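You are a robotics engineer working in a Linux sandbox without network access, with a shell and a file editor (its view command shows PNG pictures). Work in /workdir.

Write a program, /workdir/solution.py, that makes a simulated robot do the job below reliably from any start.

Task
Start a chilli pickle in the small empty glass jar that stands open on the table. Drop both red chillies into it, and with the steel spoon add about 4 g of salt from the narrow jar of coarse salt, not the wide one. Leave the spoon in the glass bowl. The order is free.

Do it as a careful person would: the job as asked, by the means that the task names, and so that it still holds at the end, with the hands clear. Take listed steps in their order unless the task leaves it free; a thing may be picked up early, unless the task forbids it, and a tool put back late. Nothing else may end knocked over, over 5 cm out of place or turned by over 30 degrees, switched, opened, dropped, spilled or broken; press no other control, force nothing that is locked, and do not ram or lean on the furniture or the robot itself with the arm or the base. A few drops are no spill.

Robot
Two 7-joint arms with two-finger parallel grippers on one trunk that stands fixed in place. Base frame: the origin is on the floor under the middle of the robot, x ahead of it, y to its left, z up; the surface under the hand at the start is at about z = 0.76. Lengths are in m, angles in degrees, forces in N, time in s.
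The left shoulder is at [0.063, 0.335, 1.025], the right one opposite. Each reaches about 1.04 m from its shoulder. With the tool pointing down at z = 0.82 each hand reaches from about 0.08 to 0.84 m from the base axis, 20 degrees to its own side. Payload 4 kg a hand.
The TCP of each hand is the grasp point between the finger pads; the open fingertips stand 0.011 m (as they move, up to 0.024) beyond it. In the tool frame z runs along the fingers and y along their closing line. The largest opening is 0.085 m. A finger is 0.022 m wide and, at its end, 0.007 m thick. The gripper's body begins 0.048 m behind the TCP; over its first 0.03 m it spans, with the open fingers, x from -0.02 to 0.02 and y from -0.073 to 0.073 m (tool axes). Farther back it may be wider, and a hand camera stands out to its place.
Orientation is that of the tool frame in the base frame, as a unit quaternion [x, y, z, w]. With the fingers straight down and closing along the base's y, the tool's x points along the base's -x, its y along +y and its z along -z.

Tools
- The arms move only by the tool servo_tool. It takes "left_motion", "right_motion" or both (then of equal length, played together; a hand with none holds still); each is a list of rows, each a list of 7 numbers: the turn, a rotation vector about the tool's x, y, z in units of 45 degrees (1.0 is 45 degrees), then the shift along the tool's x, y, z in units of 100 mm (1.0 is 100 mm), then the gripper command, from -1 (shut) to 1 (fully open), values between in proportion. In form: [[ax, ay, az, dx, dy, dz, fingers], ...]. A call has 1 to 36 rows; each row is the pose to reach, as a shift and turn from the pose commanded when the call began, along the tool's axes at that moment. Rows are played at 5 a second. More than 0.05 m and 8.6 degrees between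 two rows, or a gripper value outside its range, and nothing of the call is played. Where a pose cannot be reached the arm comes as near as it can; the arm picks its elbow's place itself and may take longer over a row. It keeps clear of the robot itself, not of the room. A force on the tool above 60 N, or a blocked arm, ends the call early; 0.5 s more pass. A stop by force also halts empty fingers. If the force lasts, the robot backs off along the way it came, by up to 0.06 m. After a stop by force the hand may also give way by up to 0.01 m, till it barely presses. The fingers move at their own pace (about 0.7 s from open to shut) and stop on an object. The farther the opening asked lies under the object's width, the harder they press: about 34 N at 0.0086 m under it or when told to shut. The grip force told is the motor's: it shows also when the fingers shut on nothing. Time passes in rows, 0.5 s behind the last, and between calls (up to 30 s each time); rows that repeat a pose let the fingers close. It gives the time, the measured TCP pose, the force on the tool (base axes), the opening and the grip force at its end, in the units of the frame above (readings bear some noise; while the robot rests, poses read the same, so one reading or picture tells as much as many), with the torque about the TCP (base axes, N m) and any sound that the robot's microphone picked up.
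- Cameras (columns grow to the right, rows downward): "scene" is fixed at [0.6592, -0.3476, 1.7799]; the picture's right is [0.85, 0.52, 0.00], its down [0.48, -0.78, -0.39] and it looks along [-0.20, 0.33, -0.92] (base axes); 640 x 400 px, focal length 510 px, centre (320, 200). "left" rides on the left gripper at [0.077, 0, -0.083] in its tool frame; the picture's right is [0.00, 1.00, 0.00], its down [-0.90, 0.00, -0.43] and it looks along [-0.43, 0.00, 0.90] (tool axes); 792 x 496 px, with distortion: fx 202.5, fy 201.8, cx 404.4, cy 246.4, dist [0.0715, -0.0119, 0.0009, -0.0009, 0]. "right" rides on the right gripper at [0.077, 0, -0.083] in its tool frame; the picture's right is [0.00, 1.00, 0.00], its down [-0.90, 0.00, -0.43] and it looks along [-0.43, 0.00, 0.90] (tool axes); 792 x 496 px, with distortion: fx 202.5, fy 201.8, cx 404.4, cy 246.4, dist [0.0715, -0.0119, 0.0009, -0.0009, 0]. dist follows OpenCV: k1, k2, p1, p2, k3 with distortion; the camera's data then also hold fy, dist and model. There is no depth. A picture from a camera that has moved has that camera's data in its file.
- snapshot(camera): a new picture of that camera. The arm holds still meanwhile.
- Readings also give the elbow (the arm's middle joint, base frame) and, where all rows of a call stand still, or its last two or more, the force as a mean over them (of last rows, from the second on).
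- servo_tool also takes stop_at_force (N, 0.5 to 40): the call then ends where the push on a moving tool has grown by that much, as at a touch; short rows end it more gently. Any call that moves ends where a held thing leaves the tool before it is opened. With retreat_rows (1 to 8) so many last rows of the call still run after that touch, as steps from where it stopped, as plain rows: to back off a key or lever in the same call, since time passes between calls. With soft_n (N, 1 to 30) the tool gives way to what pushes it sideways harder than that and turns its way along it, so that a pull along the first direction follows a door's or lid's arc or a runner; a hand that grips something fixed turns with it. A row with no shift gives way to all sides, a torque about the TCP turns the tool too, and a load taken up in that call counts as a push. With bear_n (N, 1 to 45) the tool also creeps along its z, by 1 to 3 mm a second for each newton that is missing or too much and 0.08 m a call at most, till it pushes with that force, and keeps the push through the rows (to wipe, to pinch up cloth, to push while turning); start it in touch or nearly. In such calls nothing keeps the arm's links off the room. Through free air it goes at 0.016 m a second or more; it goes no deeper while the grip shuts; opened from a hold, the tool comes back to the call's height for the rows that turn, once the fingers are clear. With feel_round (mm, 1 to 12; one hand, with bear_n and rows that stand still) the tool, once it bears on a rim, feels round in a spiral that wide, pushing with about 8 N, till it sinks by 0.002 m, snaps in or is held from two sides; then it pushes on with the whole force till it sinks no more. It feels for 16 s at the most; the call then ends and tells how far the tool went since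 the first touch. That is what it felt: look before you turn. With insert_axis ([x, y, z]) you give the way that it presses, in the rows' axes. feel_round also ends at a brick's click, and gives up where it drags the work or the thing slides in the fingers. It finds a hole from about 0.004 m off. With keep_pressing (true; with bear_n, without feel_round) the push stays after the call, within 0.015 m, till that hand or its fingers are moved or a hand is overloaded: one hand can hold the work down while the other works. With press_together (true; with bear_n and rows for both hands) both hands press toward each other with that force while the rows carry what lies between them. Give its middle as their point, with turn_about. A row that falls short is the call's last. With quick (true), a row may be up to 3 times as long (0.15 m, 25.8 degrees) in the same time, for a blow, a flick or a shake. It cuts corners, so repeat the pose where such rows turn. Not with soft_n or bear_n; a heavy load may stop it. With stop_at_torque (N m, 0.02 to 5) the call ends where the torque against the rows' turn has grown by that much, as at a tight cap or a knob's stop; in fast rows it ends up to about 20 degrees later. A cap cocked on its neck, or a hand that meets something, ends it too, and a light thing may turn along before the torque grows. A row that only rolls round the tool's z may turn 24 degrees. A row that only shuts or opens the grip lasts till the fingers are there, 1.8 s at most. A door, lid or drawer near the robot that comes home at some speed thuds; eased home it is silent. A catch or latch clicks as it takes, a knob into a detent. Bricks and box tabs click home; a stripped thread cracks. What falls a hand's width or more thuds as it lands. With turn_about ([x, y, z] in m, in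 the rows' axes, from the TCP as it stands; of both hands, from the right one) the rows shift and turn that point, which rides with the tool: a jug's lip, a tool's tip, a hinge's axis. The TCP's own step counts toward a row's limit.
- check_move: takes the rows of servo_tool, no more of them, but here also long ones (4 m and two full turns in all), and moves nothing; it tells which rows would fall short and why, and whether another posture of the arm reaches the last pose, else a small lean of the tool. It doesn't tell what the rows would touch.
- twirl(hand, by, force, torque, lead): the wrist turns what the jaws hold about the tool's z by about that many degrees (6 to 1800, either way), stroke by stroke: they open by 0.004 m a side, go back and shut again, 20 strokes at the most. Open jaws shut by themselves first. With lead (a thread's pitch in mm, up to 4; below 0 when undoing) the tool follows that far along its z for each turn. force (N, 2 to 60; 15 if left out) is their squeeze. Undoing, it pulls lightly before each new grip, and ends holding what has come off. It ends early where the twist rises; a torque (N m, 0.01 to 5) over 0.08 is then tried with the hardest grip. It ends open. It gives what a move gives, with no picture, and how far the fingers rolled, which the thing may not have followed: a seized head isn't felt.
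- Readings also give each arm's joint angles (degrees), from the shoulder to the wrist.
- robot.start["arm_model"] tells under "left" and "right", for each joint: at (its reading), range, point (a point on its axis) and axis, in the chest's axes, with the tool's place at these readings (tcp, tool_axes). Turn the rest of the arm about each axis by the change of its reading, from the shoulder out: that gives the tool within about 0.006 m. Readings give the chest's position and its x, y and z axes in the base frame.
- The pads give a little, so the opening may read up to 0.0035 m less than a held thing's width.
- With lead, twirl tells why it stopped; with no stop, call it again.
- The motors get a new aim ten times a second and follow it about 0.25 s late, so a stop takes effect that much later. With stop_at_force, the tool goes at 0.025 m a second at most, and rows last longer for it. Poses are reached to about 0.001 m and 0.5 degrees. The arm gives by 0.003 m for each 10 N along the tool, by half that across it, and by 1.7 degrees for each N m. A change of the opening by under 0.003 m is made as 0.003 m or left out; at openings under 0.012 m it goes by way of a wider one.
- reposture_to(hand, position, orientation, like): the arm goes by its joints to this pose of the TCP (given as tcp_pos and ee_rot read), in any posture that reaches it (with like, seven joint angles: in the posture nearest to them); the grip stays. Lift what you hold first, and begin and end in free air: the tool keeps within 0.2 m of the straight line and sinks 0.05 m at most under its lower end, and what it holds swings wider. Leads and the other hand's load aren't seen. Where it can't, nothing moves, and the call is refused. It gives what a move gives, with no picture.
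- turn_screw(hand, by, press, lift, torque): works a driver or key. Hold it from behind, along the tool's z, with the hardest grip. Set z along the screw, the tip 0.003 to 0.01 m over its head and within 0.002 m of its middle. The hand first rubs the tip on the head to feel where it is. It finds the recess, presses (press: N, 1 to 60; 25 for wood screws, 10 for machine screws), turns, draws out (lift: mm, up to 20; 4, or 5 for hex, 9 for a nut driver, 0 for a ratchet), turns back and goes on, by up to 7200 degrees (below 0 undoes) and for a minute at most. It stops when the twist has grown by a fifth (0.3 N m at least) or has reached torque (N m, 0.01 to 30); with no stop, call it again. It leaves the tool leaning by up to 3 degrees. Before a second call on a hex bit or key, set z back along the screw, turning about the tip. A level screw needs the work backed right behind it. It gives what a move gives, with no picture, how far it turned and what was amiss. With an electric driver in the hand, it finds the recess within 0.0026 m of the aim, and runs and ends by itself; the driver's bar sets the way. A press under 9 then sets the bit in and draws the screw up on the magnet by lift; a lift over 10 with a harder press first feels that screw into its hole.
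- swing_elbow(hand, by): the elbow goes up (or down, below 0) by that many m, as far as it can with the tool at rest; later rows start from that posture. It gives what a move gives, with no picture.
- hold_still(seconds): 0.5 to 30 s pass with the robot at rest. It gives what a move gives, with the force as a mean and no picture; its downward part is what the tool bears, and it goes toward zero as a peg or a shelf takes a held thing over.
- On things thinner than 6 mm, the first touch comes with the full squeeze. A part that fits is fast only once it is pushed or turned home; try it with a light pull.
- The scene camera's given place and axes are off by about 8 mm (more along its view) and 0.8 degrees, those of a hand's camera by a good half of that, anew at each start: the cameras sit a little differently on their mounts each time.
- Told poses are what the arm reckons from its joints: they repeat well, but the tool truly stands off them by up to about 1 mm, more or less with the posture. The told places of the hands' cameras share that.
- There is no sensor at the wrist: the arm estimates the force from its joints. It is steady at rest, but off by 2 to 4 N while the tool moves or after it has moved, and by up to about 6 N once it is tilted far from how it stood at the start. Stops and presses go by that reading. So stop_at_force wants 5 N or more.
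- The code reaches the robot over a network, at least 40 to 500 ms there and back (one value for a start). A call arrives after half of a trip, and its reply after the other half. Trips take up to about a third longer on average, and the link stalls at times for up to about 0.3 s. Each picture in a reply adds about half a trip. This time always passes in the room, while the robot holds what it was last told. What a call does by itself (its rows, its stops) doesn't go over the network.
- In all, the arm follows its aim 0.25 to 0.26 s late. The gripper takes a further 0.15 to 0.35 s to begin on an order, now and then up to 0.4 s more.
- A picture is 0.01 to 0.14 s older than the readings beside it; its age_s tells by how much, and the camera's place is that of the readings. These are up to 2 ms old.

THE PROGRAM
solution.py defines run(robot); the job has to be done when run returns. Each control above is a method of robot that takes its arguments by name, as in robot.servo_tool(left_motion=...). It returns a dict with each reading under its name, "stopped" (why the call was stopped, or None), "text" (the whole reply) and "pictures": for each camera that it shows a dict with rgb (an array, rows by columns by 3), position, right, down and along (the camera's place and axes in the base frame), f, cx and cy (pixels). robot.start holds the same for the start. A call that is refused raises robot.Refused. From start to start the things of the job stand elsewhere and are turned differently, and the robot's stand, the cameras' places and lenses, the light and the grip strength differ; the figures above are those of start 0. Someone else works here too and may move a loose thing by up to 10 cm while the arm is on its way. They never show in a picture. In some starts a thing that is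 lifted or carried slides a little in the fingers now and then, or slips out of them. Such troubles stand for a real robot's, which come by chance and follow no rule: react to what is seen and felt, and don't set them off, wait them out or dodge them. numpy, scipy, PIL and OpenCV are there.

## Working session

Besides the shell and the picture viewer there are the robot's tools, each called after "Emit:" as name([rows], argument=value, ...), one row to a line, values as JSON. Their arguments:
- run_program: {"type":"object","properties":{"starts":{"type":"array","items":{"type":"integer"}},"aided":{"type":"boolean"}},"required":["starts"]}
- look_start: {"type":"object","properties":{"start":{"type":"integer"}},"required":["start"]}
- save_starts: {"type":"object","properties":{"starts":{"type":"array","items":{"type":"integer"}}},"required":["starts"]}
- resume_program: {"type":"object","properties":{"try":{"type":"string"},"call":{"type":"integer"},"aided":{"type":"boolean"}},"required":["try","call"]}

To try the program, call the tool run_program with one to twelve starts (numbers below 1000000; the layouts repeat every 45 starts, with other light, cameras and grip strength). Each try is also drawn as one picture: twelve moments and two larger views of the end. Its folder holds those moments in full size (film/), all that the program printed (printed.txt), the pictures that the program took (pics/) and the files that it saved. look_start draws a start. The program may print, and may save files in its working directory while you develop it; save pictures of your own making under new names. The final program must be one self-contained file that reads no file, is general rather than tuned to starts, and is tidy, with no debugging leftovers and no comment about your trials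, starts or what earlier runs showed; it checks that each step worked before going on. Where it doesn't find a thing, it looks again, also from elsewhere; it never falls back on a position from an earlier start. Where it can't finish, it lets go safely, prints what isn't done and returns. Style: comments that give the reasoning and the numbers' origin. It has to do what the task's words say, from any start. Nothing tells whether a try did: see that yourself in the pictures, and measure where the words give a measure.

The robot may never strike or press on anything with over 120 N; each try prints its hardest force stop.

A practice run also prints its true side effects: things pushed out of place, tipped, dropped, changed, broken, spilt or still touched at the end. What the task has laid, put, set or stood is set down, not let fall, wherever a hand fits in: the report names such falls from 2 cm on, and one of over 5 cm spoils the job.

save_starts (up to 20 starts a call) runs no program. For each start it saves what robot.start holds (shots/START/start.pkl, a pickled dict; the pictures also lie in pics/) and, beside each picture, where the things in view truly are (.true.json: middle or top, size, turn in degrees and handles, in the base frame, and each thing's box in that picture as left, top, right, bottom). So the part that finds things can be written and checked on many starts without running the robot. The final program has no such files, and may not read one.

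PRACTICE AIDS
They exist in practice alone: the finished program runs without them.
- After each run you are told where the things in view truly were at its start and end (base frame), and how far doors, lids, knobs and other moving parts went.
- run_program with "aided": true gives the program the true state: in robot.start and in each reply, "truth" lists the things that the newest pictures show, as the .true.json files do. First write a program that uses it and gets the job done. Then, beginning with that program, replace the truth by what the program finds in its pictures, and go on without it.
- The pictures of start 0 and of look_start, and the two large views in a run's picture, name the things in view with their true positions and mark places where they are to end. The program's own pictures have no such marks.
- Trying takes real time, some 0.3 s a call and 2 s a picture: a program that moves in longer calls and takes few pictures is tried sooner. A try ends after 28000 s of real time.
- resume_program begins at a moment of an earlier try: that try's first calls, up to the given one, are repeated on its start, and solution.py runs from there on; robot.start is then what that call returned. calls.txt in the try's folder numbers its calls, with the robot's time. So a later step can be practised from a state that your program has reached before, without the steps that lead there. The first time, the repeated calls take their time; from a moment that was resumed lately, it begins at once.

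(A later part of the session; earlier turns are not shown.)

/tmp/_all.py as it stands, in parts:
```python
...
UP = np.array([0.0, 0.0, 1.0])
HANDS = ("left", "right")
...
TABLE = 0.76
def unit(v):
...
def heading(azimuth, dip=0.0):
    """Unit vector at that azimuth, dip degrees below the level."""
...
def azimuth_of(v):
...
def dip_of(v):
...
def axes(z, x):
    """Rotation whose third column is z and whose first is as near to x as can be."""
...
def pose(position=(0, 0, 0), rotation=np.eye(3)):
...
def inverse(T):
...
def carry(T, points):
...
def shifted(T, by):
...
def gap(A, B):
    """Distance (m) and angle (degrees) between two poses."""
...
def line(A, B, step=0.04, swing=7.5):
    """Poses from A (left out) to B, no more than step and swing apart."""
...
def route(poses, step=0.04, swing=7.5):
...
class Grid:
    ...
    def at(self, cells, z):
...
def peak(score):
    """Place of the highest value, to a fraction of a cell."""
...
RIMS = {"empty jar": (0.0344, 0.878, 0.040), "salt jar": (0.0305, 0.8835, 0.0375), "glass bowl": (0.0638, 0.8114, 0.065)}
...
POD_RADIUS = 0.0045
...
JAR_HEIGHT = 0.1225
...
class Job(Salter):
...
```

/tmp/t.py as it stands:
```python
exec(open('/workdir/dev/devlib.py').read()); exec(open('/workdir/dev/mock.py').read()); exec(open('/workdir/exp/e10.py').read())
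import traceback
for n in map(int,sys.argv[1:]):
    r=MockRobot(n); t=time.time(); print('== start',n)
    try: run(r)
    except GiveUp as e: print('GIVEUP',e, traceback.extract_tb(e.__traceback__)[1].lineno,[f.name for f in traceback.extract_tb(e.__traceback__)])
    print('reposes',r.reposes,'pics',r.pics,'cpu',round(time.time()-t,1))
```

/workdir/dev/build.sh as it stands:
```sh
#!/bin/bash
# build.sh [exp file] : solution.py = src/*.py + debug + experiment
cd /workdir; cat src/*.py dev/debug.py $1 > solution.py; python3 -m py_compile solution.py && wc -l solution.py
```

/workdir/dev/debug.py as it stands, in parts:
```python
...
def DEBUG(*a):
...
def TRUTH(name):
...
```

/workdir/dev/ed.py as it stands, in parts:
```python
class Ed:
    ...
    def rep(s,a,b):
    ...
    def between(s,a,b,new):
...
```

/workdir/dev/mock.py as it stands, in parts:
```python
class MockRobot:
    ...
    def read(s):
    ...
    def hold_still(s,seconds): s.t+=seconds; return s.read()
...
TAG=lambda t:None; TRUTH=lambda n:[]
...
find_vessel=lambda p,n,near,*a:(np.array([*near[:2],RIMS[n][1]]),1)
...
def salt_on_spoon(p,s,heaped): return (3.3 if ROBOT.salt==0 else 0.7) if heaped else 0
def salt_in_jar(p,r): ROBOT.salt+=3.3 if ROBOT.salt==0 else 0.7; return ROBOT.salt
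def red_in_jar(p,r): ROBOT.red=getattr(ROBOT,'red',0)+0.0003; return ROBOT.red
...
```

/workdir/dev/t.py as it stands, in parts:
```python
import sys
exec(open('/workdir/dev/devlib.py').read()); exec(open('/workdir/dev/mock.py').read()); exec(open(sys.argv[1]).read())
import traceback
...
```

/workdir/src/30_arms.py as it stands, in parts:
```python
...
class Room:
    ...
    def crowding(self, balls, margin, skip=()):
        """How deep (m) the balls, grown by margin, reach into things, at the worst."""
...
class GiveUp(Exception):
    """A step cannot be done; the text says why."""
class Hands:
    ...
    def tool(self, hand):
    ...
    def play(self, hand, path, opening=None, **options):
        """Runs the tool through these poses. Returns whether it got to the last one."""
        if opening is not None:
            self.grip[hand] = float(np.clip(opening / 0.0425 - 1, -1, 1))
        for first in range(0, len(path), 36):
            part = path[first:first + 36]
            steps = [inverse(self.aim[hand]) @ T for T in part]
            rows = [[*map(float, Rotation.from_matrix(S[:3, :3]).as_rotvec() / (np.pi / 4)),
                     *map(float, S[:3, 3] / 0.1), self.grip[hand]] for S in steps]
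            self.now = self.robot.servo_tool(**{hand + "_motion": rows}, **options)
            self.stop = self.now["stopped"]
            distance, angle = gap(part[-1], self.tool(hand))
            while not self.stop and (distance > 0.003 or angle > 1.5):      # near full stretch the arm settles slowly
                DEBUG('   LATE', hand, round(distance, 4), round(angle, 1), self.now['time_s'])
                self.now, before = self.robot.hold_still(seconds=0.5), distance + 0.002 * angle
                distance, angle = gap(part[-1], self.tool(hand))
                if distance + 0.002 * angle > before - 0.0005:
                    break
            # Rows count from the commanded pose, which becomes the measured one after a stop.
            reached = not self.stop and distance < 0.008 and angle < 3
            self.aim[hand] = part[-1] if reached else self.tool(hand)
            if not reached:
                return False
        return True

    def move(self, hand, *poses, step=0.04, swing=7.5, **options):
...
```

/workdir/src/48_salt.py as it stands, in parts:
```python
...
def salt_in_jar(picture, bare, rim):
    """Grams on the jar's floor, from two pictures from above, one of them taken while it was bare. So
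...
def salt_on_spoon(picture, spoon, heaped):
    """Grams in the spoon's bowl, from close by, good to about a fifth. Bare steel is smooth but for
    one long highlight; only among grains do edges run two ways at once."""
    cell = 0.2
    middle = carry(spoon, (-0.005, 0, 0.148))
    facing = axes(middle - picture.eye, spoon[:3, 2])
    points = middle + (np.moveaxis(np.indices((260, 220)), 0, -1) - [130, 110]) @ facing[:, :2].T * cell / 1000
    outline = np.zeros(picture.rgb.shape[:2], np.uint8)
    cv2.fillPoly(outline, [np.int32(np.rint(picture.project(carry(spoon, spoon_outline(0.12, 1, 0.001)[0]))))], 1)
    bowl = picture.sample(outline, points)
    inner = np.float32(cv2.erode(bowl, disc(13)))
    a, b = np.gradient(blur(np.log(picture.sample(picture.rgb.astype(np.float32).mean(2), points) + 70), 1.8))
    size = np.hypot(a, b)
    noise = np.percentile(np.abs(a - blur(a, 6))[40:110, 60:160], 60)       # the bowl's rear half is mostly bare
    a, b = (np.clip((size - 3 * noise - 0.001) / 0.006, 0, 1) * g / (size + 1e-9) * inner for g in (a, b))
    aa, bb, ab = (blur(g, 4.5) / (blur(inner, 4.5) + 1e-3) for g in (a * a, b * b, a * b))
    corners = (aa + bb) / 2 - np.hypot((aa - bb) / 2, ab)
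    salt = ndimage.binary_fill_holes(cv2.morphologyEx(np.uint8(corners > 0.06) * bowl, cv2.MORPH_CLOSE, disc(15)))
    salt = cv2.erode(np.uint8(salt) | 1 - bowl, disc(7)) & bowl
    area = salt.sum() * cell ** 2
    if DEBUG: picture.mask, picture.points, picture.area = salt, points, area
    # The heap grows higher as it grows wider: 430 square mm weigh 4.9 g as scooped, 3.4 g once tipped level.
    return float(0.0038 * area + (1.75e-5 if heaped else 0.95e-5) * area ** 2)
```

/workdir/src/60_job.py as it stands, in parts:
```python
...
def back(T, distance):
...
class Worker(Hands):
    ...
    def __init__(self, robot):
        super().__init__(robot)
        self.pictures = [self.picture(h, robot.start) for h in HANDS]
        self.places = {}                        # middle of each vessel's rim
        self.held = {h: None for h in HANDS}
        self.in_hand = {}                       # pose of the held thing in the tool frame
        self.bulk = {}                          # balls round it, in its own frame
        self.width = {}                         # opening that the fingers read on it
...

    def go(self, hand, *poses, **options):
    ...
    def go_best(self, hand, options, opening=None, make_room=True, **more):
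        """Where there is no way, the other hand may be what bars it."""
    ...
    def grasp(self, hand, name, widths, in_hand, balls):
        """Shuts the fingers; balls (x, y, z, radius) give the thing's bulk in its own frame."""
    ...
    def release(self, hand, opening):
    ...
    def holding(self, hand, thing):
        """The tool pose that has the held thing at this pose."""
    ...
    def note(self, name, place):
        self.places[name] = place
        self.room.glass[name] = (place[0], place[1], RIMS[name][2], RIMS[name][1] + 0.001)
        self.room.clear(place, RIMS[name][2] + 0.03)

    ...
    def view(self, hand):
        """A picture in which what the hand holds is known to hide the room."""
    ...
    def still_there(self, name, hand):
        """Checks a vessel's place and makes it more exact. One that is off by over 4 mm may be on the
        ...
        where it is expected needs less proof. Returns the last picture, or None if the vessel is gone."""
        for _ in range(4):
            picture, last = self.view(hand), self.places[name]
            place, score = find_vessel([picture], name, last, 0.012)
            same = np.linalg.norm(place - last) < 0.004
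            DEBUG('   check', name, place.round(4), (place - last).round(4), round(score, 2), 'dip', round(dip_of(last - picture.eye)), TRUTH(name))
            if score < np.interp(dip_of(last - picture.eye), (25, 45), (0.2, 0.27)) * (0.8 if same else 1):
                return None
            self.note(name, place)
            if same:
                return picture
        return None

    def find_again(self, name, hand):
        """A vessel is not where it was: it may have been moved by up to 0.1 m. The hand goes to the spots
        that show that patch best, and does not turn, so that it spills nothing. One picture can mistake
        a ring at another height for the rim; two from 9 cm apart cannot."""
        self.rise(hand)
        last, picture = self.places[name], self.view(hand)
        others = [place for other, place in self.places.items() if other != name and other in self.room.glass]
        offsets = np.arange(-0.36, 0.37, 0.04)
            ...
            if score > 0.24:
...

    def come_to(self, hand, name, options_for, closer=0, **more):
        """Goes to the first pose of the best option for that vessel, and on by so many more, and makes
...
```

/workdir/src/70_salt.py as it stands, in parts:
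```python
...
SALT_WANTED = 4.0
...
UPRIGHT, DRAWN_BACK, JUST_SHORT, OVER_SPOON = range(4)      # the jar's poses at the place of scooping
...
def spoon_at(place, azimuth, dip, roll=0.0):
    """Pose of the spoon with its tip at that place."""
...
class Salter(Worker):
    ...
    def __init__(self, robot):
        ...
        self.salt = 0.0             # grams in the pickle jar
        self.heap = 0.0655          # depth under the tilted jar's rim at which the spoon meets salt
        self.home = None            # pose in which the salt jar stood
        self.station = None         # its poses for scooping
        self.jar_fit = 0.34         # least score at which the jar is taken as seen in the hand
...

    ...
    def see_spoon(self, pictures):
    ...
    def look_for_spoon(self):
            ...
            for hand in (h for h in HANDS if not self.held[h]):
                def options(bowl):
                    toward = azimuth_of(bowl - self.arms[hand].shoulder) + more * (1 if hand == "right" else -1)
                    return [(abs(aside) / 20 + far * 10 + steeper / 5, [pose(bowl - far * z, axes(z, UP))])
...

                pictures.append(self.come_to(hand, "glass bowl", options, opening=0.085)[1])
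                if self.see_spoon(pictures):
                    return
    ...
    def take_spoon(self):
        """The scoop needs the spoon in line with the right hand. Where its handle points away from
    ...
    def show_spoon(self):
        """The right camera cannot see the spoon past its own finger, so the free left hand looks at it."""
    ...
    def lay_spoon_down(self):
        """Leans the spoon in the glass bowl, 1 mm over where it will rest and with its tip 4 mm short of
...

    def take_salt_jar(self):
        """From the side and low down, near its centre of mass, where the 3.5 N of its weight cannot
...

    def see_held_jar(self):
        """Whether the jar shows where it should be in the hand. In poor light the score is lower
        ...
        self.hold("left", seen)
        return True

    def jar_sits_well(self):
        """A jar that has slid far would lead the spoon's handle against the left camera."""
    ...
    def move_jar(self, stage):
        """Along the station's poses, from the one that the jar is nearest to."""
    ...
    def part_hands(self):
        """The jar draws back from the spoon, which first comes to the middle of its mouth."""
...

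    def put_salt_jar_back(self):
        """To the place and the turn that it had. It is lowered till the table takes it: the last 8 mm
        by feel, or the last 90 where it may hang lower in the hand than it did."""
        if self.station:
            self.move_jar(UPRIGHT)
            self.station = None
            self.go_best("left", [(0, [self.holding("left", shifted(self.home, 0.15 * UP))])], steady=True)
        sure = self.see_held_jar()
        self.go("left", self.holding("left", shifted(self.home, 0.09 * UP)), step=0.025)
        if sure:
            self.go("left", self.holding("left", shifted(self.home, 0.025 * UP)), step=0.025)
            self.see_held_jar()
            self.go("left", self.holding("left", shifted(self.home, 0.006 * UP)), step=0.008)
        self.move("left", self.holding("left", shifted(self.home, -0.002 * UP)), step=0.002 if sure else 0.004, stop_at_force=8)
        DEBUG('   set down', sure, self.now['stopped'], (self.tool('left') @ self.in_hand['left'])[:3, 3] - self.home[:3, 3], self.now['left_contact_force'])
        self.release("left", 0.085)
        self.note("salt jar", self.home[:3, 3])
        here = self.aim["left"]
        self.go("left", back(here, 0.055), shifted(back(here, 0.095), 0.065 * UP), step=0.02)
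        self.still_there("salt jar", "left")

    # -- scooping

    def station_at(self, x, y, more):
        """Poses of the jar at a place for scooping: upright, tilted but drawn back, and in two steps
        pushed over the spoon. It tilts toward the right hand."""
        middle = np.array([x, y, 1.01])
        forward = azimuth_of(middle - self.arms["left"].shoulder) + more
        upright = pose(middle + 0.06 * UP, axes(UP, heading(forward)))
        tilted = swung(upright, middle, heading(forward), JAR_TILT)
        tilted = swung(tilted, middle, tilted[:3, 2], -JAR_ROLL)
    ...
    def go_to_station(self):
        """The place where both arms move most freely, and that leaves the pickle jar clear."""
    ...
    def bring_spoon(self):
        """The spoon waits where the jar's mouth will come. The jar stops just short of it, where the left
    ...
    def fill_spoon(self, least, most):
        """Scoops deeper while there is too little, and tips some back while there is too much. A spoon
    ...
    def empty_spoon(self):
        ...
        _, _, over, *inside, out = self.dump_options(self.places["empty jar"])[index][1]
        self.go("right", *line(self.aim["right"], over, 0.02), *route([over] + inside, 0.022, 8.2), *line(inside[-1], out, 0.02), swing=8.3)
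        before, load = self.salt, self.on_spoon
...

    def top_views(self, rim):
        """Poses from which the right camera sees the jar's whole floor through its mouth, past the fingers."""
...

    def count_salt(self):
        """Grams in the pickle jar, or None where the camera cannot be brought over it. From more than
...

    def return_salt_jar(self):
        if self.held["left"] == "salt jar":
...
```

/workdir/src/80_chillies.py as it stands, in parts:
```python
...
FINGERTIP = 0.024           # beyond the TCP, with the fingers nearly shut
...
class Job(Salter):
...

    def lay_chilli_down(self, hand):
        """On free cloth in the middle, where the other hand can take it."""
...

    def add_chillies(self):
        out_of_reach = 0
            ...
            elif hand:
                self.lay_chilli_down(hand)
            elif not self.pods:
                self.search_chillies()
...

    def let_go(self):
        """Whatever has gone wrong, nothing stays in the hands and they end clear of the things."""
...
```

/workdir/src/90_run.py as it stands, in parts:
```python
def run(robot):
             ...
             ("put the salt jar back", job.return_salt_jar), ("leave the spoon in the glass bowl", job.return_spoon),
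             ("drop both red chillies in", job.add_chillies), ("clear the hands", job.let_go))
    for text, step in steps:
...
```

```bash
cd /workdir && cp -r src src_019 && python3 - <<'EOF'
exec(open('/workdir/dev/ed.py').read())
e=Ed('src/30_arms.py')
e.between('''            self.stop = self.now["stopped"]
            distance''','''        return True

    def move(''','''            self.stop = self.now["stopped"]
            if "blocked" in (self.stop or ""):      # the arm swings back to where it was stopped
                self.now = self.robot.hold_still(seconds=1.0)
            distance, angle = gap(part[-1], self.tool(hand))
            while not self.stop and (distance > 0.003 or angle > 1.5):      # near full stretch the arm settles slowly
                DEBUG('   LATE', hand, round(distance, 4), round(angle, 1), self.now['time_s'])
                self.now, before = self.robot.hold_still(seconds=0.5), distance + 0.002 * angle
                distance, angle = gap(part[-1], self.tool(hand))
                if distance + 0.002 * angle > before - 0.0005:
                    break
            # Rows count from the commanded pose, which becomes the measured one after a stop.
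            self.aim[hand] = part[-1] if not self.stop and distance < 0.003 and angle < 1.5 else self.tool(hand)
            if self.stop or distance > 0.008 or angle > 3:
                return False
''')

e=Ed('src/60_job.py')
e.rep('''        self.held = {h: None''','''        self.trails = {}                        # places that a jar has been seen at since salt was poured or set down in it
        self.held = {h: None''')
e.rep('''        self.places[name] = place
        self.room.glass''','''        self.places[name] = place
        self.trails.get(name, []).append(place)
        self.room.glass''')
e.between('''        for _ in range(4):
            picture, last = self.view(hand)''','''    def find_again(''','''        for _ in range(4):
            picture, last = self.view(hand), self.places[name]
            place, score = find_vessel([picture], name, last, 0.012)
            needed = np.interp(dip_of(last - picture.eye), (25, 45), (0.2, 0.27))
            DEBUG('   check', name, place.round(4), (place - last).round(4), round(score, 2), 'dip', round(dip_of(last - picture.eye)), TRUTH(name))
            if np.linalg.norm(place - last) < 0.004 and score > 0.8 * needed:
                self.note(name, place)
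                return picture
            if score < 0.36:
                further, better = find_vessel([picture], name, last, 0.045)
                DEBUG('   wider', further.round(4), round(better, 2))
                if better > 0.36:
                    place = further
                elif score < needed:
                    return None
            self.note(name, place)
        return None

''')
e.s+='''
    def look_at(self, hand, name, aside=0, dip=50):
        """A picture of that vessel from about 0.2 m, seen so far aside of the way that the arm reaches."""
        def options(place):
            toward = azimuth_of(place - self.arms[hand].shoulder) + aside
            return [(abs(more) / 20 + far * 10 + steeper / 5, [pose(place - far * z, axes(z, UP))])
                    for more in (0, -20, 20) for steeper in (0, 20) for far in (0.2, 0.26)
                    for z in [heading(toward + more, dip + steeper)]]

        return self.come_to(hand, name, options, opening=0.085)[1]
'''
open(e.p,'w').write(e.s)

e=Ed('src/70_salt.py')
e.between('''                def options(bowl):
                    toward = azimuth_of(bowl - self.arms[hand].shoulder) + more''','''                if self.see_spoon(pictures):''','''                pictures.append(self.look_at(hand, "glass bowl", more * (1 if hand == "right" else -1), dip))
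''')
e.rep('''        self.heap = 0.0655 ''','''        self.spooned = 0.0          # grams that were seen on the spoon on their way there
        self.bare = None            # picture of its floor without salt and its place then; () if none was to be had
        self.heap = 0.0655 ''')
e.rep('''        self.station = None         # its''','''        self.slide = np.zeros(3)    # from there to where it left the table
        self.station = None         # its''')
e.between('''    def take_salt_jar(self):''','''    def see_held_jar(''','''    def slide_for(self, rim, azimuth):
        """Beyond 0.9 m the shoulder can barely lift the full jar, so that is first drawn in along the
        table. None where something stands in the way."""
        ray = (rim - self.arms["left"].shoulder) * [1, 1, 0]
        slide = -max(0, np.linalg.norm(ray) - 0.895) / (unit(ray) @ heading(azimuth)) * heading(azimuth)
        foot = np.array([[[*(rim + slide)[:2], TABLE + 0.04, 0.04]]])
        return None if slide.any() and self.room.crowding(foot, 0.005, ("salt jar",)).max() > 0 else slide

    def take_salt_jar(self):
        """From the side and low down, near its centre of mass, where the 3.5 N of its weight cannot
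        turn it between the pads. The palm stays just clear of the glass."""
        def options(rim):
            toward = azimuth_of(rim - self.arms["left"].shoulder)
            found = []
            for more, dip, rise in itertools.product(range(-60, 61, 12), (20, 26), (0.0, 0.05)):
                short, slide = 0.002 if dip == 20 else 0.0055, self.slide_for(rim, toward + more)
                grip = pose([*rim[:2], TABLE + 0.052] - short * heading(toward + more), axes(heading(toward + more, dip), UP))
                drawn = shifted(grip, 0.002 * UP + (0 if slide is None else slide))
                held = inverse(pose([*rim[:2], TABLE + JAR_HEIGHT], axes(UP, grip[:3, 2]))) @ grip
                found.append((abs(more) / 25 + (dip - 20) / 2 + rise * 10 + 20 * (slide is None),
                              [shifted(back(grip, 0.095), (0.015 + rise) * UP), shifted(back(grip, 0.055), rise / 2 * UP),
                               grip, drawn, shifted(drawn, 0.14 * UP), *[jar @ held for jar in self.station_at(0.62, 0.18, 0)]]))
            return found

        self.rise("left")
        index, _ = self.come_to("left", "salt jar", options, closer=1, opening=0.085, skip=("salt jar",))
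        _, near, grip, drawn, up, *_ = options(self.places["salt jar"])[index][1]
        self.go("left", near, grip, step=0.015)
        self.home = pose([*self.places["salt jar"][:2], TABLE + JAR_HEIGHT], axes(UP, grip[:3, 2]))
        self.slide = (drawn - grip)[:3, 3] * [1, 1, 0]
        self.grasp("left", "salt jar", (0.069, 0.079), inverse(grip) @ self.home, [(0, 0, -0.085, 0.04), (0, 0, -0.03, 0.04)])
        self.station = None
        self.room.glass.pop("salt jar", None)
        self.go("left", *line(grip, drawn, 0.012), up, step=0.02)

''')
e.between('''    def put_salt_jar_back(self):''','''    # -- scooping''','''    def put_salt_jar_back(self):
        """To the place and the turn that it had. It is lowered till the table takes it: the last 8 mm
        by feel, or the last 90 where it may hang lower in the hand than it did."""
        def over(height):
            return self.holding("left", shifted(self.home, self.slide + height * UP))

        if self.station:
            self.move_jar(UPRIGHT)
            self.station = None
            self.go_best("left", [(0, [over(0.15)])], steady=True)
        sure = self.see_held_jar()
        self.go("left", over(0.09), step=0.025)
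        if sure:
            self.go("left", over(0.025), step=0.025)
            self.see_held_jar()
            self.go("left", over(0.006), step=0.008)
        self.move("left", over(-0.002), step=0.002 if sure else 0.004, stop_at_force=8)
        DEBUG('   set down', sure, self.now['stopped'], (self.tool('left') @ self.in_hand['left'])[:3, 3] - self.home[:3, 3], self.now['left_contact_force'])
        if np.linalg.norm(self.slide) > 0.005:
            grazing = shifted(self.tool("left"), 0.0015 * UP)
            self.move("left", grazing, shifted(grazing, -self.slide), shifted(self.tool("left"), -self.slide), step=0.012)
        place = carry(self.tool("left"), self.in_hand["left"][:3, 3])
        self.release("left", 0.085)
        self.trails["salt jar"] = [np.array([*self.home[:2, 3], place[2]])]
        self.note("salt jar", place)
        here = self.aim["left"]
        self.go("left", back(here, 0.055), shifted(back(here, 0.095), 0.065 * UP), step=0.02)
        self.still_there("salt jar", "left")

''')
e.between('''        self.go("right", *line(self.aim["right"], over, 0.02)''','''    def top_views(''','''        self.trails.setdefault("empty jar", [self.places["empty jar"]])
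        self.go("right", *line(self.aim["right"], over, 0.02), *route([over] + inside, 0.022, 8.2), *line(inside[-1], out, 0.02), swing=8.3)
        load, self.on_spoon = self.on_spoon, 0.0
        self.salt, self.spooned = self.salt + load, self.spooned + load
        self.count_salt()
        DEBUG('   SALT load %.2f spooned %.2f total %.2f' % (load, self.spooned, self.salt), self.now['time_s'])

''')
e.between('''    def count_salt(self):''','''    def return_salt_jar(''','''    def look_into_jar(self, views):
        """A picture of the pickle jar's floor and the jar's place, or () where the camera cannot be brought
        over it. From more than 22 mm off its axis the neck hides part of the floor."""
        for _ in range(3):
            try:
                self.go_best("right", views(self.places["empty jar"]), steady=True)
            except GiveUp:
                break
            TAG('count')
            picture = self.view("right")
            place, score = find_vessel([picture], "empty jar", self.places["empty jar"], 0.04)
            DEBUG('   top view', place.round(4), round(score, 2), TRUTH('empty jar'))
            if score < 0.35:
                self.find_again("empty jar", "right")
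                continue
            self.note("empty jar", place)
            if np.linalg.norm((picture.eye - place)[:2]) < 0.022:
                return picture, place
        return ()

    def count_salt(self):
        """Corrects the estimate by a count in the jar, seen just as its bare floor was. The count is twice as
        exact as the guess on the spoon, but less so where the jar has shifted to other cloth. It is never let
        stray far from that guess, so that one which misses grains cannot go on asking for more."""
        if not self.bare:
            return
        bare, stood = self.bare
        seen = self.look_into_jar(lambda rim: [(0, [shifted(bare.tool, rim - stood)])])
        if seen:
            counted, trust = salt_in_jar(seen[0], bare, seen[1]), np.interp(np.linalg.norm(seen[1] - stood), (0.005, 0.05), (0.85, 0))
            DEBUG('   counted %.2f trust %.2f' % (counted, trust))
            self.salt = float(np.clip(self.salt + trust * (counted - self.salt), 0.7 * self.spooned, 1.5 * self.spooned))

    def add_salt(self):
        """Salt can't be taken out again, and the amount on the spoon is known less well than that in the
        jar. So the first spoonful is a little short, and smaller ones make up for what is counted."""
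        self.place("empty jar"), self.place("salt jar")
        for _ in range(40):
            self.part_hands()
            missing = SALT_WANTED - self.salt
            if missing < 0.45:
                return
            if not self.held["right"]:
                self.return_salt_jar()
                self.take_spoon()
                if not self.show_spoon():
                    self.lay_spoon_down()
            elif self.on_spoon:
                self.empty_spoon()
            elif not self.held["left"]:
                self.rest("right")
                self.take_salt_jar()
            elif not self.jar_sits_well():
                self.return_salt_jar()
            elif not self.station:
                self.go_to_station()
            elif self.bare is None:
                self.bare = self.look_into_jar(self.top_views)
            elif self.bring_spoon():
                self.fill_spoon(0.65 * missing if missing > 2.5 else max(missing - 0.35, 0.15), 0.9 * missing + 0.25)
            else:
                self.return_salt_jar()
                self.lay_spoon_down()
        raise GiveUp("only about %.1f g are in the jar" % self.salt)

''')

e=Ed('src/48_salt.py')
e.between('''    # The heap grows higher''',None,'''    # The heap grows higher as it grows wider: 430 square mm weigh 5.2 g as scooped, 3.6 g once tipped level.
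    return float(0.0041 * area + (1.87e-5 if heaped else 1.0e-5) * area ** 2)
''')

e=Ed('src/80_chillies.py')
e.between('''    def lay_chilli_down(self, hand):''','''    def add_chillies(''','''    def lay_down(self, hand):
        """On free cloth in the middle: a pod, so that the other hand can take it, and anything else
        that could not be put where it belongs."""
        name = self.held[hand]
        self.rise(hand)
        points = self.room.grid.points(TABLE)
        free = self.room.cloth.copy()
        for x, y, radius, _ in [*self.room.glass.values(), *[(*pod[:2, 3], 0.05, 0) for pod in self.pods]]:
            free &= np.hypot(points[..., 0] - x, points[..., 1] - y) > radius
        room = np.minimum(ndimage.distance_transform_edt(free) * self.room.grid.step, 0.1)
        spot = self.room.grid.at(peak(room - 0.1 * np.hypot(points[..., 0] - 0.5, points[..., 1]))[0], TABLE)
        rests = [spoon_at(spot + 0.08 * heading(azimuth) + 0.006 * UP, azimuth, 17) if name == "spoon" else
                 pose(spot + (POD_RADIUS + 0.001 if name == "chilli" else JAR_HEIGHT) * UP, axes(UP, heading(azimuth)))
                 for azimuth in range(0, 360, 20)]
        options = [(0, [shifted(grip, 0.13 * UP), shifted(grip, 0.02 * UP), grip, shifted(back(grip, 0.07), 0.05 * UP)])
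                   for rest in rests for grip in [self.holding(hand, rest)]]
        index = self.go_best(hand, options, steady=name == "salt jar")
        _, near, down, away = options[index][1]
        self.go(hand, near, step=0.025)
        self.move(hand, down, step=0.005, stop_at_force=10)
        self.release(hand, min(self.width[hand] + 0.022, 0.085))
        if name == "chilli":
            self.pods.insert(0, rests[index])
        self.go(hand, away, step=0.025)

''')
e.rep('''                self.lay_chilli_down(hand)
            elif not''','''                self.lay_down(hand)
            elif not''')
e.between('''    def let_go(self):''',None,'''    # -- at the end

    def rim_options(self, hand, name, rim):
        """The fingers astride the jar's wall, their lowest corner 14 mm under the rim, and as much of
        them under it before that point of the wall as behind it."""
        toward, found = azimuth_of(rim - self.arms[hand].shoulder), []
        for more, dip, side in itertools.product(range(-60, 61, 20), (45, 33), (1, -1)):
            R = axes(heading(toward + more, dip), UP)
            corner = (rim + side * RIMS[name][0] * heading(toward + more + 90) - 0.014 * UP
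                      + 0.014 / np.tan(np.radians(2 * dip)) * heading(toward + more))
            grip = pose(corner - R @ [-0.011, 0, FINGERTIP], R)
            found.append((abs(more) / 30 + (45 - dip) / 4, [shifted(back(grip, 0.03), 0.07 * UP), shifted(grip, 0.025 * UP), grip]))
        return found

    def bring_back(self, hand, name):
        """Loose grains that keep jostling can walk a jar over the cloth. That shows as many small steps, whereas
        a jar that someone has set elsewhere made one, and is left there. A jar that has walked for over
        20 mm is taken by its rim and set where it stood."""
        def options(rim):
            return self.rim_options(hand, name, rim)

        trail = self.trails[name]
        self.rise(hand)
        self.look_at(hand, name)
        steps = np.linalg.norm(np.diff(trail, axis=0)[:, :2], axis=1)
        DEBUG('   trail', name, (steps * 1000).round(), np.linalg.norm(trail[-1] - trail[0]).round(4), TRUTH(name))
        if np.sum(steps > 0.003) < 2 or np.linalg.norm(trail[-1] - trail[0]) < 0.02:
            return
        index, _ = self.come_to(hand, name, options, opening=0.056, skip=(name,))
        rim = self.places[name]
        _, over, grip = options(rim)[index][1]
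        self.go(hand, over, step=0.025)
        if not self.move(hand, grip, step=0.005, stop_at_force=8):
            raise GiveUp("the fingers came down on the rim of the %s" % name)
        self.grasp(hand, name, (0.0012, 0.012), inverse(grip) @ pose(rim), [])
        try:
            self.go(hand, shifted(grip, 0.005 * UP), shifted(grip, (trail[0] - rim) * [1, 1, 0] + 0.005 * UP), step=0.012)
        finally:
            self.move(hand, shifted(self.aim[hand], (grip[2, 3] - self.aim[hand][2, 3]) * UP), step=0.0025, stop_at_force=8)
            self.release(hand, 0.056)
            self.note(name, carry(self.tool(hand), self.in_hand[hand][:3, 3]))
        self.go(hand, shifted(back(self.aim[hand], 0.03), 0.09 * UP), step=0.025)
        if not self.still_there(name, hand):
            raise GiveUp("the %s is not where it was set" % name)

    def mind_the_jars(self):
        for hand, name in (("left", "salt jar"), ("right", "empty jar")):
            if name in self.trails and name in self.room.glass and not self.held[hand]:
                self.bring_back(hand, name)

    def let_go(self):
        """Whatever has gone wrong, nothing stays in the hands and they end clear of the things."""
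        self.part_hands()
        if self.held["left"] and self.station:
            self.move_jar(UPRIGHT)
            self.station = None
        for hand in HANDS:
            if self.held[hand]:
                self.lay_down(hand)
            self.rise(hand)
''')
e=Ed('src/90_run.py')
e.rep('''("drop both red chillies in", job.add_chillies), ("clear the hands", job.let_go))''','''("drop both red chillies in", job.add_chillies), ("leave the jars where they stood", job.mind_the_jars),
             ("clear the hands", job.let_go))''')
e=Ed('dev/mock.py')
e.rep('def salt_in_jar(p,r):','def salt_in_jar(p,b,r):')
EOF
Q=2 python3 dev/t.py exp/none.py 26 12 4
```

```text
== start 26
STEP look over the table 16.6
STEP add the salt 149.2
STEP put the salt jar back 175.0
STEP leave the spoon in the glass bowl 201.1
STEP drop both red chillies in 267.1
STEP leave the jars where they stood 272.7
STEP clear the hands 272.7
In the jar: about 4.0 g of salt and 2 red chillies.
t 273 reposes 2 pics 42 cpu 5.5
== start 12
STEP look over the table 16.6
STEP add the salt 146.6
STEP put the salt jar back 172.8
STEP leave the spoon in the glass bowl 191.4
STEP drop both red chillies in 260.6
STEP leave the jars where they stood 265.8
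STEP clear the hands 265.8
In the jar: about 4.0 g of salt and 2 red chillies.
t 266 reposes 1 pics 42 cpu 5.6
== start 4
STEP look over the table 16.6
STEP add the salt 149.0
STEP put the salt jar back 175.0
STEP leave the spoon in the glass bowl 201.4
STEP drop both red chillies in 259.5
STEP leave the jars where they stood 266.3
STEP clear the hands 266.3
In the jar: about 4.0 g of salt and 2 red chillies.
t 267 reposes 1 pics 42 cpu 6.3
```

```bash
cd /workdir && cat > exp/forced.py <<'EOF'

_mind = Job.mind_the_jars
def _forced(self):
    if not getattr(self, 'forced', 0):
        self.forced = 1
        for name, trail in self.trails.items():
            p = trail[0]
            ends = [p + 0.028 * heading(a) for a in range(0, 360, 30)]
            end = min(ends, key=lambda e: (self.room.crowding(np.array([[[*e[:2], 0.8, 0.045]]]), 0.01, (name,)).max(), e[0]))
            trail[:0] = [end, (p + end) / 2]
            DEBUG('FORCED', name, end.round(4))
    _mind(self)
Job.mind_the_jars = _forced
EOF
for s in 26 27 23 24 12 1 2 3; do Q=1 python3 dev/t.py exp/forced.py $s > /tmp/m$s.txt 2>&1 & done; wait; cat /tmp/m{26,27,23,24,12,1,2,3}.txt; nproc
```

```text
== start 26
In the jar: about 4.0 g of salt and 2 red chillies.
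t 301 reposes 2 pics 46 cpu 31.7
== start 27
In the jar: about 4.0 g of salt and 2 red chillies.
t 284 reposes 1 pics 46 cpu 30.7
== start 23
In the jar: about 4.0 g of salt and 2 red chillies.
t 285 reposes 0 pics 46 cpu 32.5
== start 24
In the jar: about 4.0 g of salt and 2 red chillies.
t 272 reposes 0 pics 46 cpu 31.4
== start 12
In the jar: about 4.0 g of salt and 2 red chillies.
t 293 reposes 1 pics 46 cpu 31.4
== start 1
In the jar: about 4.0 g of salt and 2 red chillies.
t 285 reposes 1 pics 46 cpu 32.6
== start 2
In the jar: about 4.0 g of salt and 2 red chillies.
t 281 reposes 0 pics 46 cpu 31.9
== start 3
   MOCK short right 0.004296787530213702 [  2.  14. -11. 121.  93.  -1. -89.]
In the jar: about 4.0 g of salt and 2 red chillies.
t 280 reposes 0 pics 46 cpu 33.1
2
```

```bash
cd /workdir
dev/build.sh exp/forced.py
```

```text
2033 solution.py
```

Emit:
run_program(starts=[26,27,23,24], aided=true)

```text
start 26: the program ran to its end; ended at 348 s after 182 calls; force stops 0; side effects: none; picture: runs/020_start26/film.png
truly, at the start (base frame, m): chilli middle [0.282, -0.27, 0.763], turned 26.0 degrees; empty jar middle [0.636, -0.088, 0.819], turned -168.0 degrees; chilli middle [0.387, -0.23, 0.764], turned -71.0 degrees; spoon middle [0.683, 0.16, 0.8], turned 13.0 degrees; salt jar middle [0.971, 0.038, 0.821], turned -71.0 degrees; glass bowl middle [0.638, 0.158, 0.787], turned -90.0 degrees; chilli middle [0.509, -0.203, 0.764], turned -90.0 degrees; turmeric slice middle [0.497, -0.114, 0.767], turned 50.0 degrees; turmeric slice middle [0.519, -0.097, 0.773], turned -170.0 degrees; turmeric slice middle [0.526, -0.122, 0.769], turned -20.0 degrees; blue saucer middle [0.515, -0.105, 0.769], turned -90.0 degrees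; turmeric slice middle [0.517, -0.1, 0.768], turned -90.0 degrees; turmeric slice middle [0.502, -0.08, 0.768], turned 120.0 degrees; chilli middle [0.509, -0.273, 0.763], turned -95.0 degrees; chilli middle [0.508, -0.335, 0.763], turned -89.0 degrees; ginger slice middle [0.499, 0.019, 0.768], turned -20.0 degrees
truly, at the end (base frame, m): chilli middle [0.604, -0.084, 0.796], turned 109.0 degrees; empty jar middle [0.606, -0.088, 0.819], turned -170.0 degrees; chilli middle [0.613, -0.09, 0.793], turned -134.0 degrees; spoon middle [0.606, 0.134, 0.799], turned -141.0 degrees; salt jar middle [0.944, 0.038, 0.821], turned -72.0 degrees; glass bowl middle [0.639, 0.159, 0.787], turned -90.0 degrees; turmeric slice middle [0.516, -0.097, 0.773], turned -169.0 degrees; turmeric slice middle [0.515, -0.1, 0.768], turned -89.0 degrees; turmeric slice middle [0.499, -0.08, 0.768], turned 121.0 degrees; turmeric slice middle [0.523, -0.122, 0.769], turned -19.0 degrees; blue saucer middle [0.512, -0.105, 0.769], turned -89.0 degrees; turmeric end middle [0.928, -0.055, 0.765], turned -90.0 degrees; turmeric slice middle [0.495, -0.114, 0.767], turned 51.0 degrees; ginger slice middle [0.527, 0.009, 0.767], turned 50.0 degrees; ginger slice middle [0.499, 0.019, 0.768], turned -20.0 degrees; white saucer middle [0.515, 0.03, 0.769], turned -90.0 degrees
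In the jar: about 3.7 g of salt and 2 red chillies.

start 27: the program ran to its end; ended at 454 s after 261 calls; force stops 0; side effects: none; picture: runs/020_start27/film.png
truly, at the start (base frame, m): chilli middle [0.335, -0.294, 0.763], turned 95.0 degrees; empty jar middle [0.653, -0.081, 0.819], turned -78.0 degrees; chilli middle [0.32, -0.121, 0.764], turned -88.0 degrees; spoon middle [0.683, 0.16, 0.8], turned 13.0 degrees; salt jar middle [0.986, 0.108, 0.821], turned -162.0 degrees; glass bowl middle [0.638, 0.158, 0.787], turned -90.0 degrees; candle middle [0.49, 0.165, 0.782], turned -90.0 degrees; ginger slice middle [0.504, 0.048, 0.773], turned -170.0 degrees; ginger slice middle [0.502, 0.048, 0.768], turned -90.0 degrees; ginger slice middle [0.499, 0.019, 0.768], turned -20.0 degrees; ginger slice middle [0.533, 0.04, 0.768], turned 120.0 degrees; white saucer middle [0.515, 0.03, 0.769], turned -90.0 degrees; ginger slice middle [0.527, 0.009, 0.767], turned 50.0 degrees; leafy twig middle [0.634, 0.082, 0.766], turned -90.0 degrees; turmeric slice middle [0.502, -0.08, 0.768], turned 120.0 degrees; lemon wedge middle [0.521, 0.382, 0.77], turned -85.0 degrees
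truly, at the end (base frame, m): chilli middle [0.637, -0.075, 0.807], turned 124.0 degrees; empty jar middle [0.624, -0.082, 0.819], turned -79.0 degrees; chilli middle [0.631, -0.086, 0.793], turned -154.0 degrees; spoon middle [0.618, 0.129, 0.799], turned -125.0 degrees; salt jar middle [0.962, 0.105, 0.821], turned -164.0 degrees; glass bowl middle [0.641, 0.163, 0.787], turned -90.0 degrees; turmeric slice middle [0.519, -0.097, 0.773], turned -170.0 degrees; turmeric slice middle [0.517, -0.1, 0.768], turned -90.0 degrees; turmeric slice middle [0.526, -0.122, 0.769], turned -20.0 degrees; turmeric slice middle [0.502, -0.08, 0.768], turned 120.0 degrees; blue saucer middle [0.515, -0.105, 0.769], turned -90.0 degrees; turmeric slice middle [0.497, -0.114, 0.767], turned 50.0 degrees; white saucer middle [0.515, 0.03, 0.769], turned -90.0 degrees; turmeric end middle [0.928, -0.055, 0.765], turned -90.0 degrees; leafy twig middle [0.634, 0.082, 0.766], turned -90.0 degrees; chilli middle [0.509, -0.203, 0.764], turned -90.0 degrees
In the jar: about 3.6 g of salt and 2 red chillies.

start 23: the program ran to its end; ended at 442 s after 241 calls; force stops 0; side effects: none; picture: runs/020_start23/film.png
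truly, at the start (base frame, m): chilli middle [0.425, -0.104, 0.763], turned -167.0 degrees; empty jar middle [0.792, -0.021, 0.819], turned 154.0 degrees; chilli middle [0.289, -0.267, 0.764], turned 60.0 degrees; spoon middle [0.683, 0.16, 0.8], turned 13.0 degrees; salt jar middle [0.965, 0.308, 0.821], turned -42.0 degrees; glass bowl middle [0.638, 0.158, 0.787], turned -90.0 degrees; candle middle [0.49, 0.165, 0.782], turned -90.0 degrees; ginger slice middle [0.504, 0.047, 0.773], turned -170.0 degrees; chilli middle [0.509, -0.203, 0.764], turned -90.0 degrees; turmeric slice middle [0.497, -0.114, 0.767], turned 50.0 degrees; ginger slice middle [0.502, 0.048, 0.768], turned -90.0 degrees; turmeric slice middle [0.519, -0.097, 0.773], turned -170.0 degrees; turmeric slice middle [0.526, -0.122, 0.769], turned -20.0 degrees; blue saucer middle [0.515, -0.105, 0.769], turned -90.0 degrees; chilli middle [0.509, -0.273, 0.763], turned -95.0 degrees; turmeric slice middle [0.517, -0.1, 0.768], turned -90.0 degrees
truly, at the end (base frame, m): chilli middle [0.78, 0.012, 0.809], turned -135.0 degrees; empty jar middle [0.77, 0.002, 0.821], turned 166.0 degrees; chilli middle [0.775, -0.002, 0.795], turned -147.0 degrees; spoon middle [0.617, 0.125, 0.799], turned -127.0 degrees; salt jar middle [0.934, 0.31, 0.821], turned -40.0 degrees; glass bowl middle [0.64, 0.16, 0.787], turned -90.0 degrees; red pepper spike middle [0.745, -0.2, 0.77], turned -90.0 degrees; steel bowl middle [0.83, 0.445, 0.815], turned -90.0 degrees; chopping board middle [0.887, -0.173, 0.764], turned -92.0 degrees; turmeric end middle [0.928, -0.055, 0.765], turned -90.0 degrees; chopstick middle [0.893, -0.186, 0.77], turned -128.0 degrees; chopstick middle [0.85, -0.215, 0.77],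 turned -131.0 degrees; leafy twig middle [0.634, 0.082, 0.766], turned -90.0 degrees; ginger slice middle [0.527, 0.009, 0.767], turned 50.0 degrees; green pepper spike middle [0.972, -0.19, 0.774], turned -90.0 degrees; blue saucer middle [0.515, -0.105, 0.769], turned -90.0 degrees
Trying again: the empty jar does not stay in its place.
In the jar: about 3.8 g of salt and 2 red chillies.

start 24: the program ran to its end; ended at 292 s after 176 calls; force stops 0; side effects: none; picture: runs/020_start24/film.png
truly, at the start (base frame, m): chilli middle [0.453, -0.027, 0.763], turned 143.0 degrees; empty jar middle [0.669, -0.3, 0.819], turned -11.0 degrees; chilli middle [0.407, -0.448, 0.764], turned -145.0 degrees; spoon middle [0.733, 0.11, 0.8], turned 13.0 degrees; salt jar middle [0.888, 0.102, 0.821], turned -40.0 degrees; glass bowl middle [0.688, 0.108, 0.787], turned -90.0 degrees; turmeric slice middle [0.547, -0.164, 0.767], turned 50.0 degrees; chilli middle [0.559, -0.253, 0.764], turned -90.0 degrees; turmeric slice middle [0.569, -0.147, 0.773], turned -170.0 degrees; turmeric slice middle [0.552, -0.13, 0.768], turned 120.0 degrees; turmeric slice middle [0.576, -0.172, 0.769], turned -20.0 degrees; blue saucer middle [0.565, -0.155, 0.769], turned -90.0 degrees; turmeric slice middle [0.567, -0.15, 0.768], turned -90.0 degrees; chilli middle [0.559, -0.323, 0.763], turned -95.0 degrees; candle middle [0.54, 0.115, 0.782], turned -90.0 degrees; chilli middle [0.558, -0.385, 0.763], turned -89.0 degrees
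truly, at the end (base frame, m): chilli middle [0.64, -0.297, 0.796], turned 101.0 degrees; empty jar middle [0.641, -0.299, 0.819], turned -6.0 degrees; chilli middle [0.645, -0.298, 0.792], turned -115.0 degrees; spoon middle [0.655, 0.084, 0.799], turned -145.0 degrees; salt jar middle [0.859, 0.104, 0.821], turned -38.0 degrees; glass bowl middle [0.688, 0.108, 0.787], turned -90.0 degrees; chilli middle [0.559, -0.323, 0.763], turned -95.0 degrees; chilli middle [0.558, -0.385, 0.763], turned -89.0 degrees; chilli middle [0.559, -0.253, 0.764], turned -90.0 degrees; garlic bulb middle [0.716, -0.415, 0.771], turned 35.0 degrees; garlic bulb middle [0.706, -0.449, 0.772], turned -127.0 degrees; turmeric root middle [0.56, -0.484, 0.768], turned -90.0 degrees; turmeric slice middle [0.547, -0.164, 0.767], turned 50.0 degrees; leafy twig middle [0.684, 0.032, 0.766], turned -90.0 degrees; turmeric slice middle [0.569, -0.147, 0.773], turned -170.0 degrees; blue saucer middle [0.565, -0.155, 0.769], turned -90.0 degrees
In the jar: about 3.6 g of salt and 2 red chillies.
```

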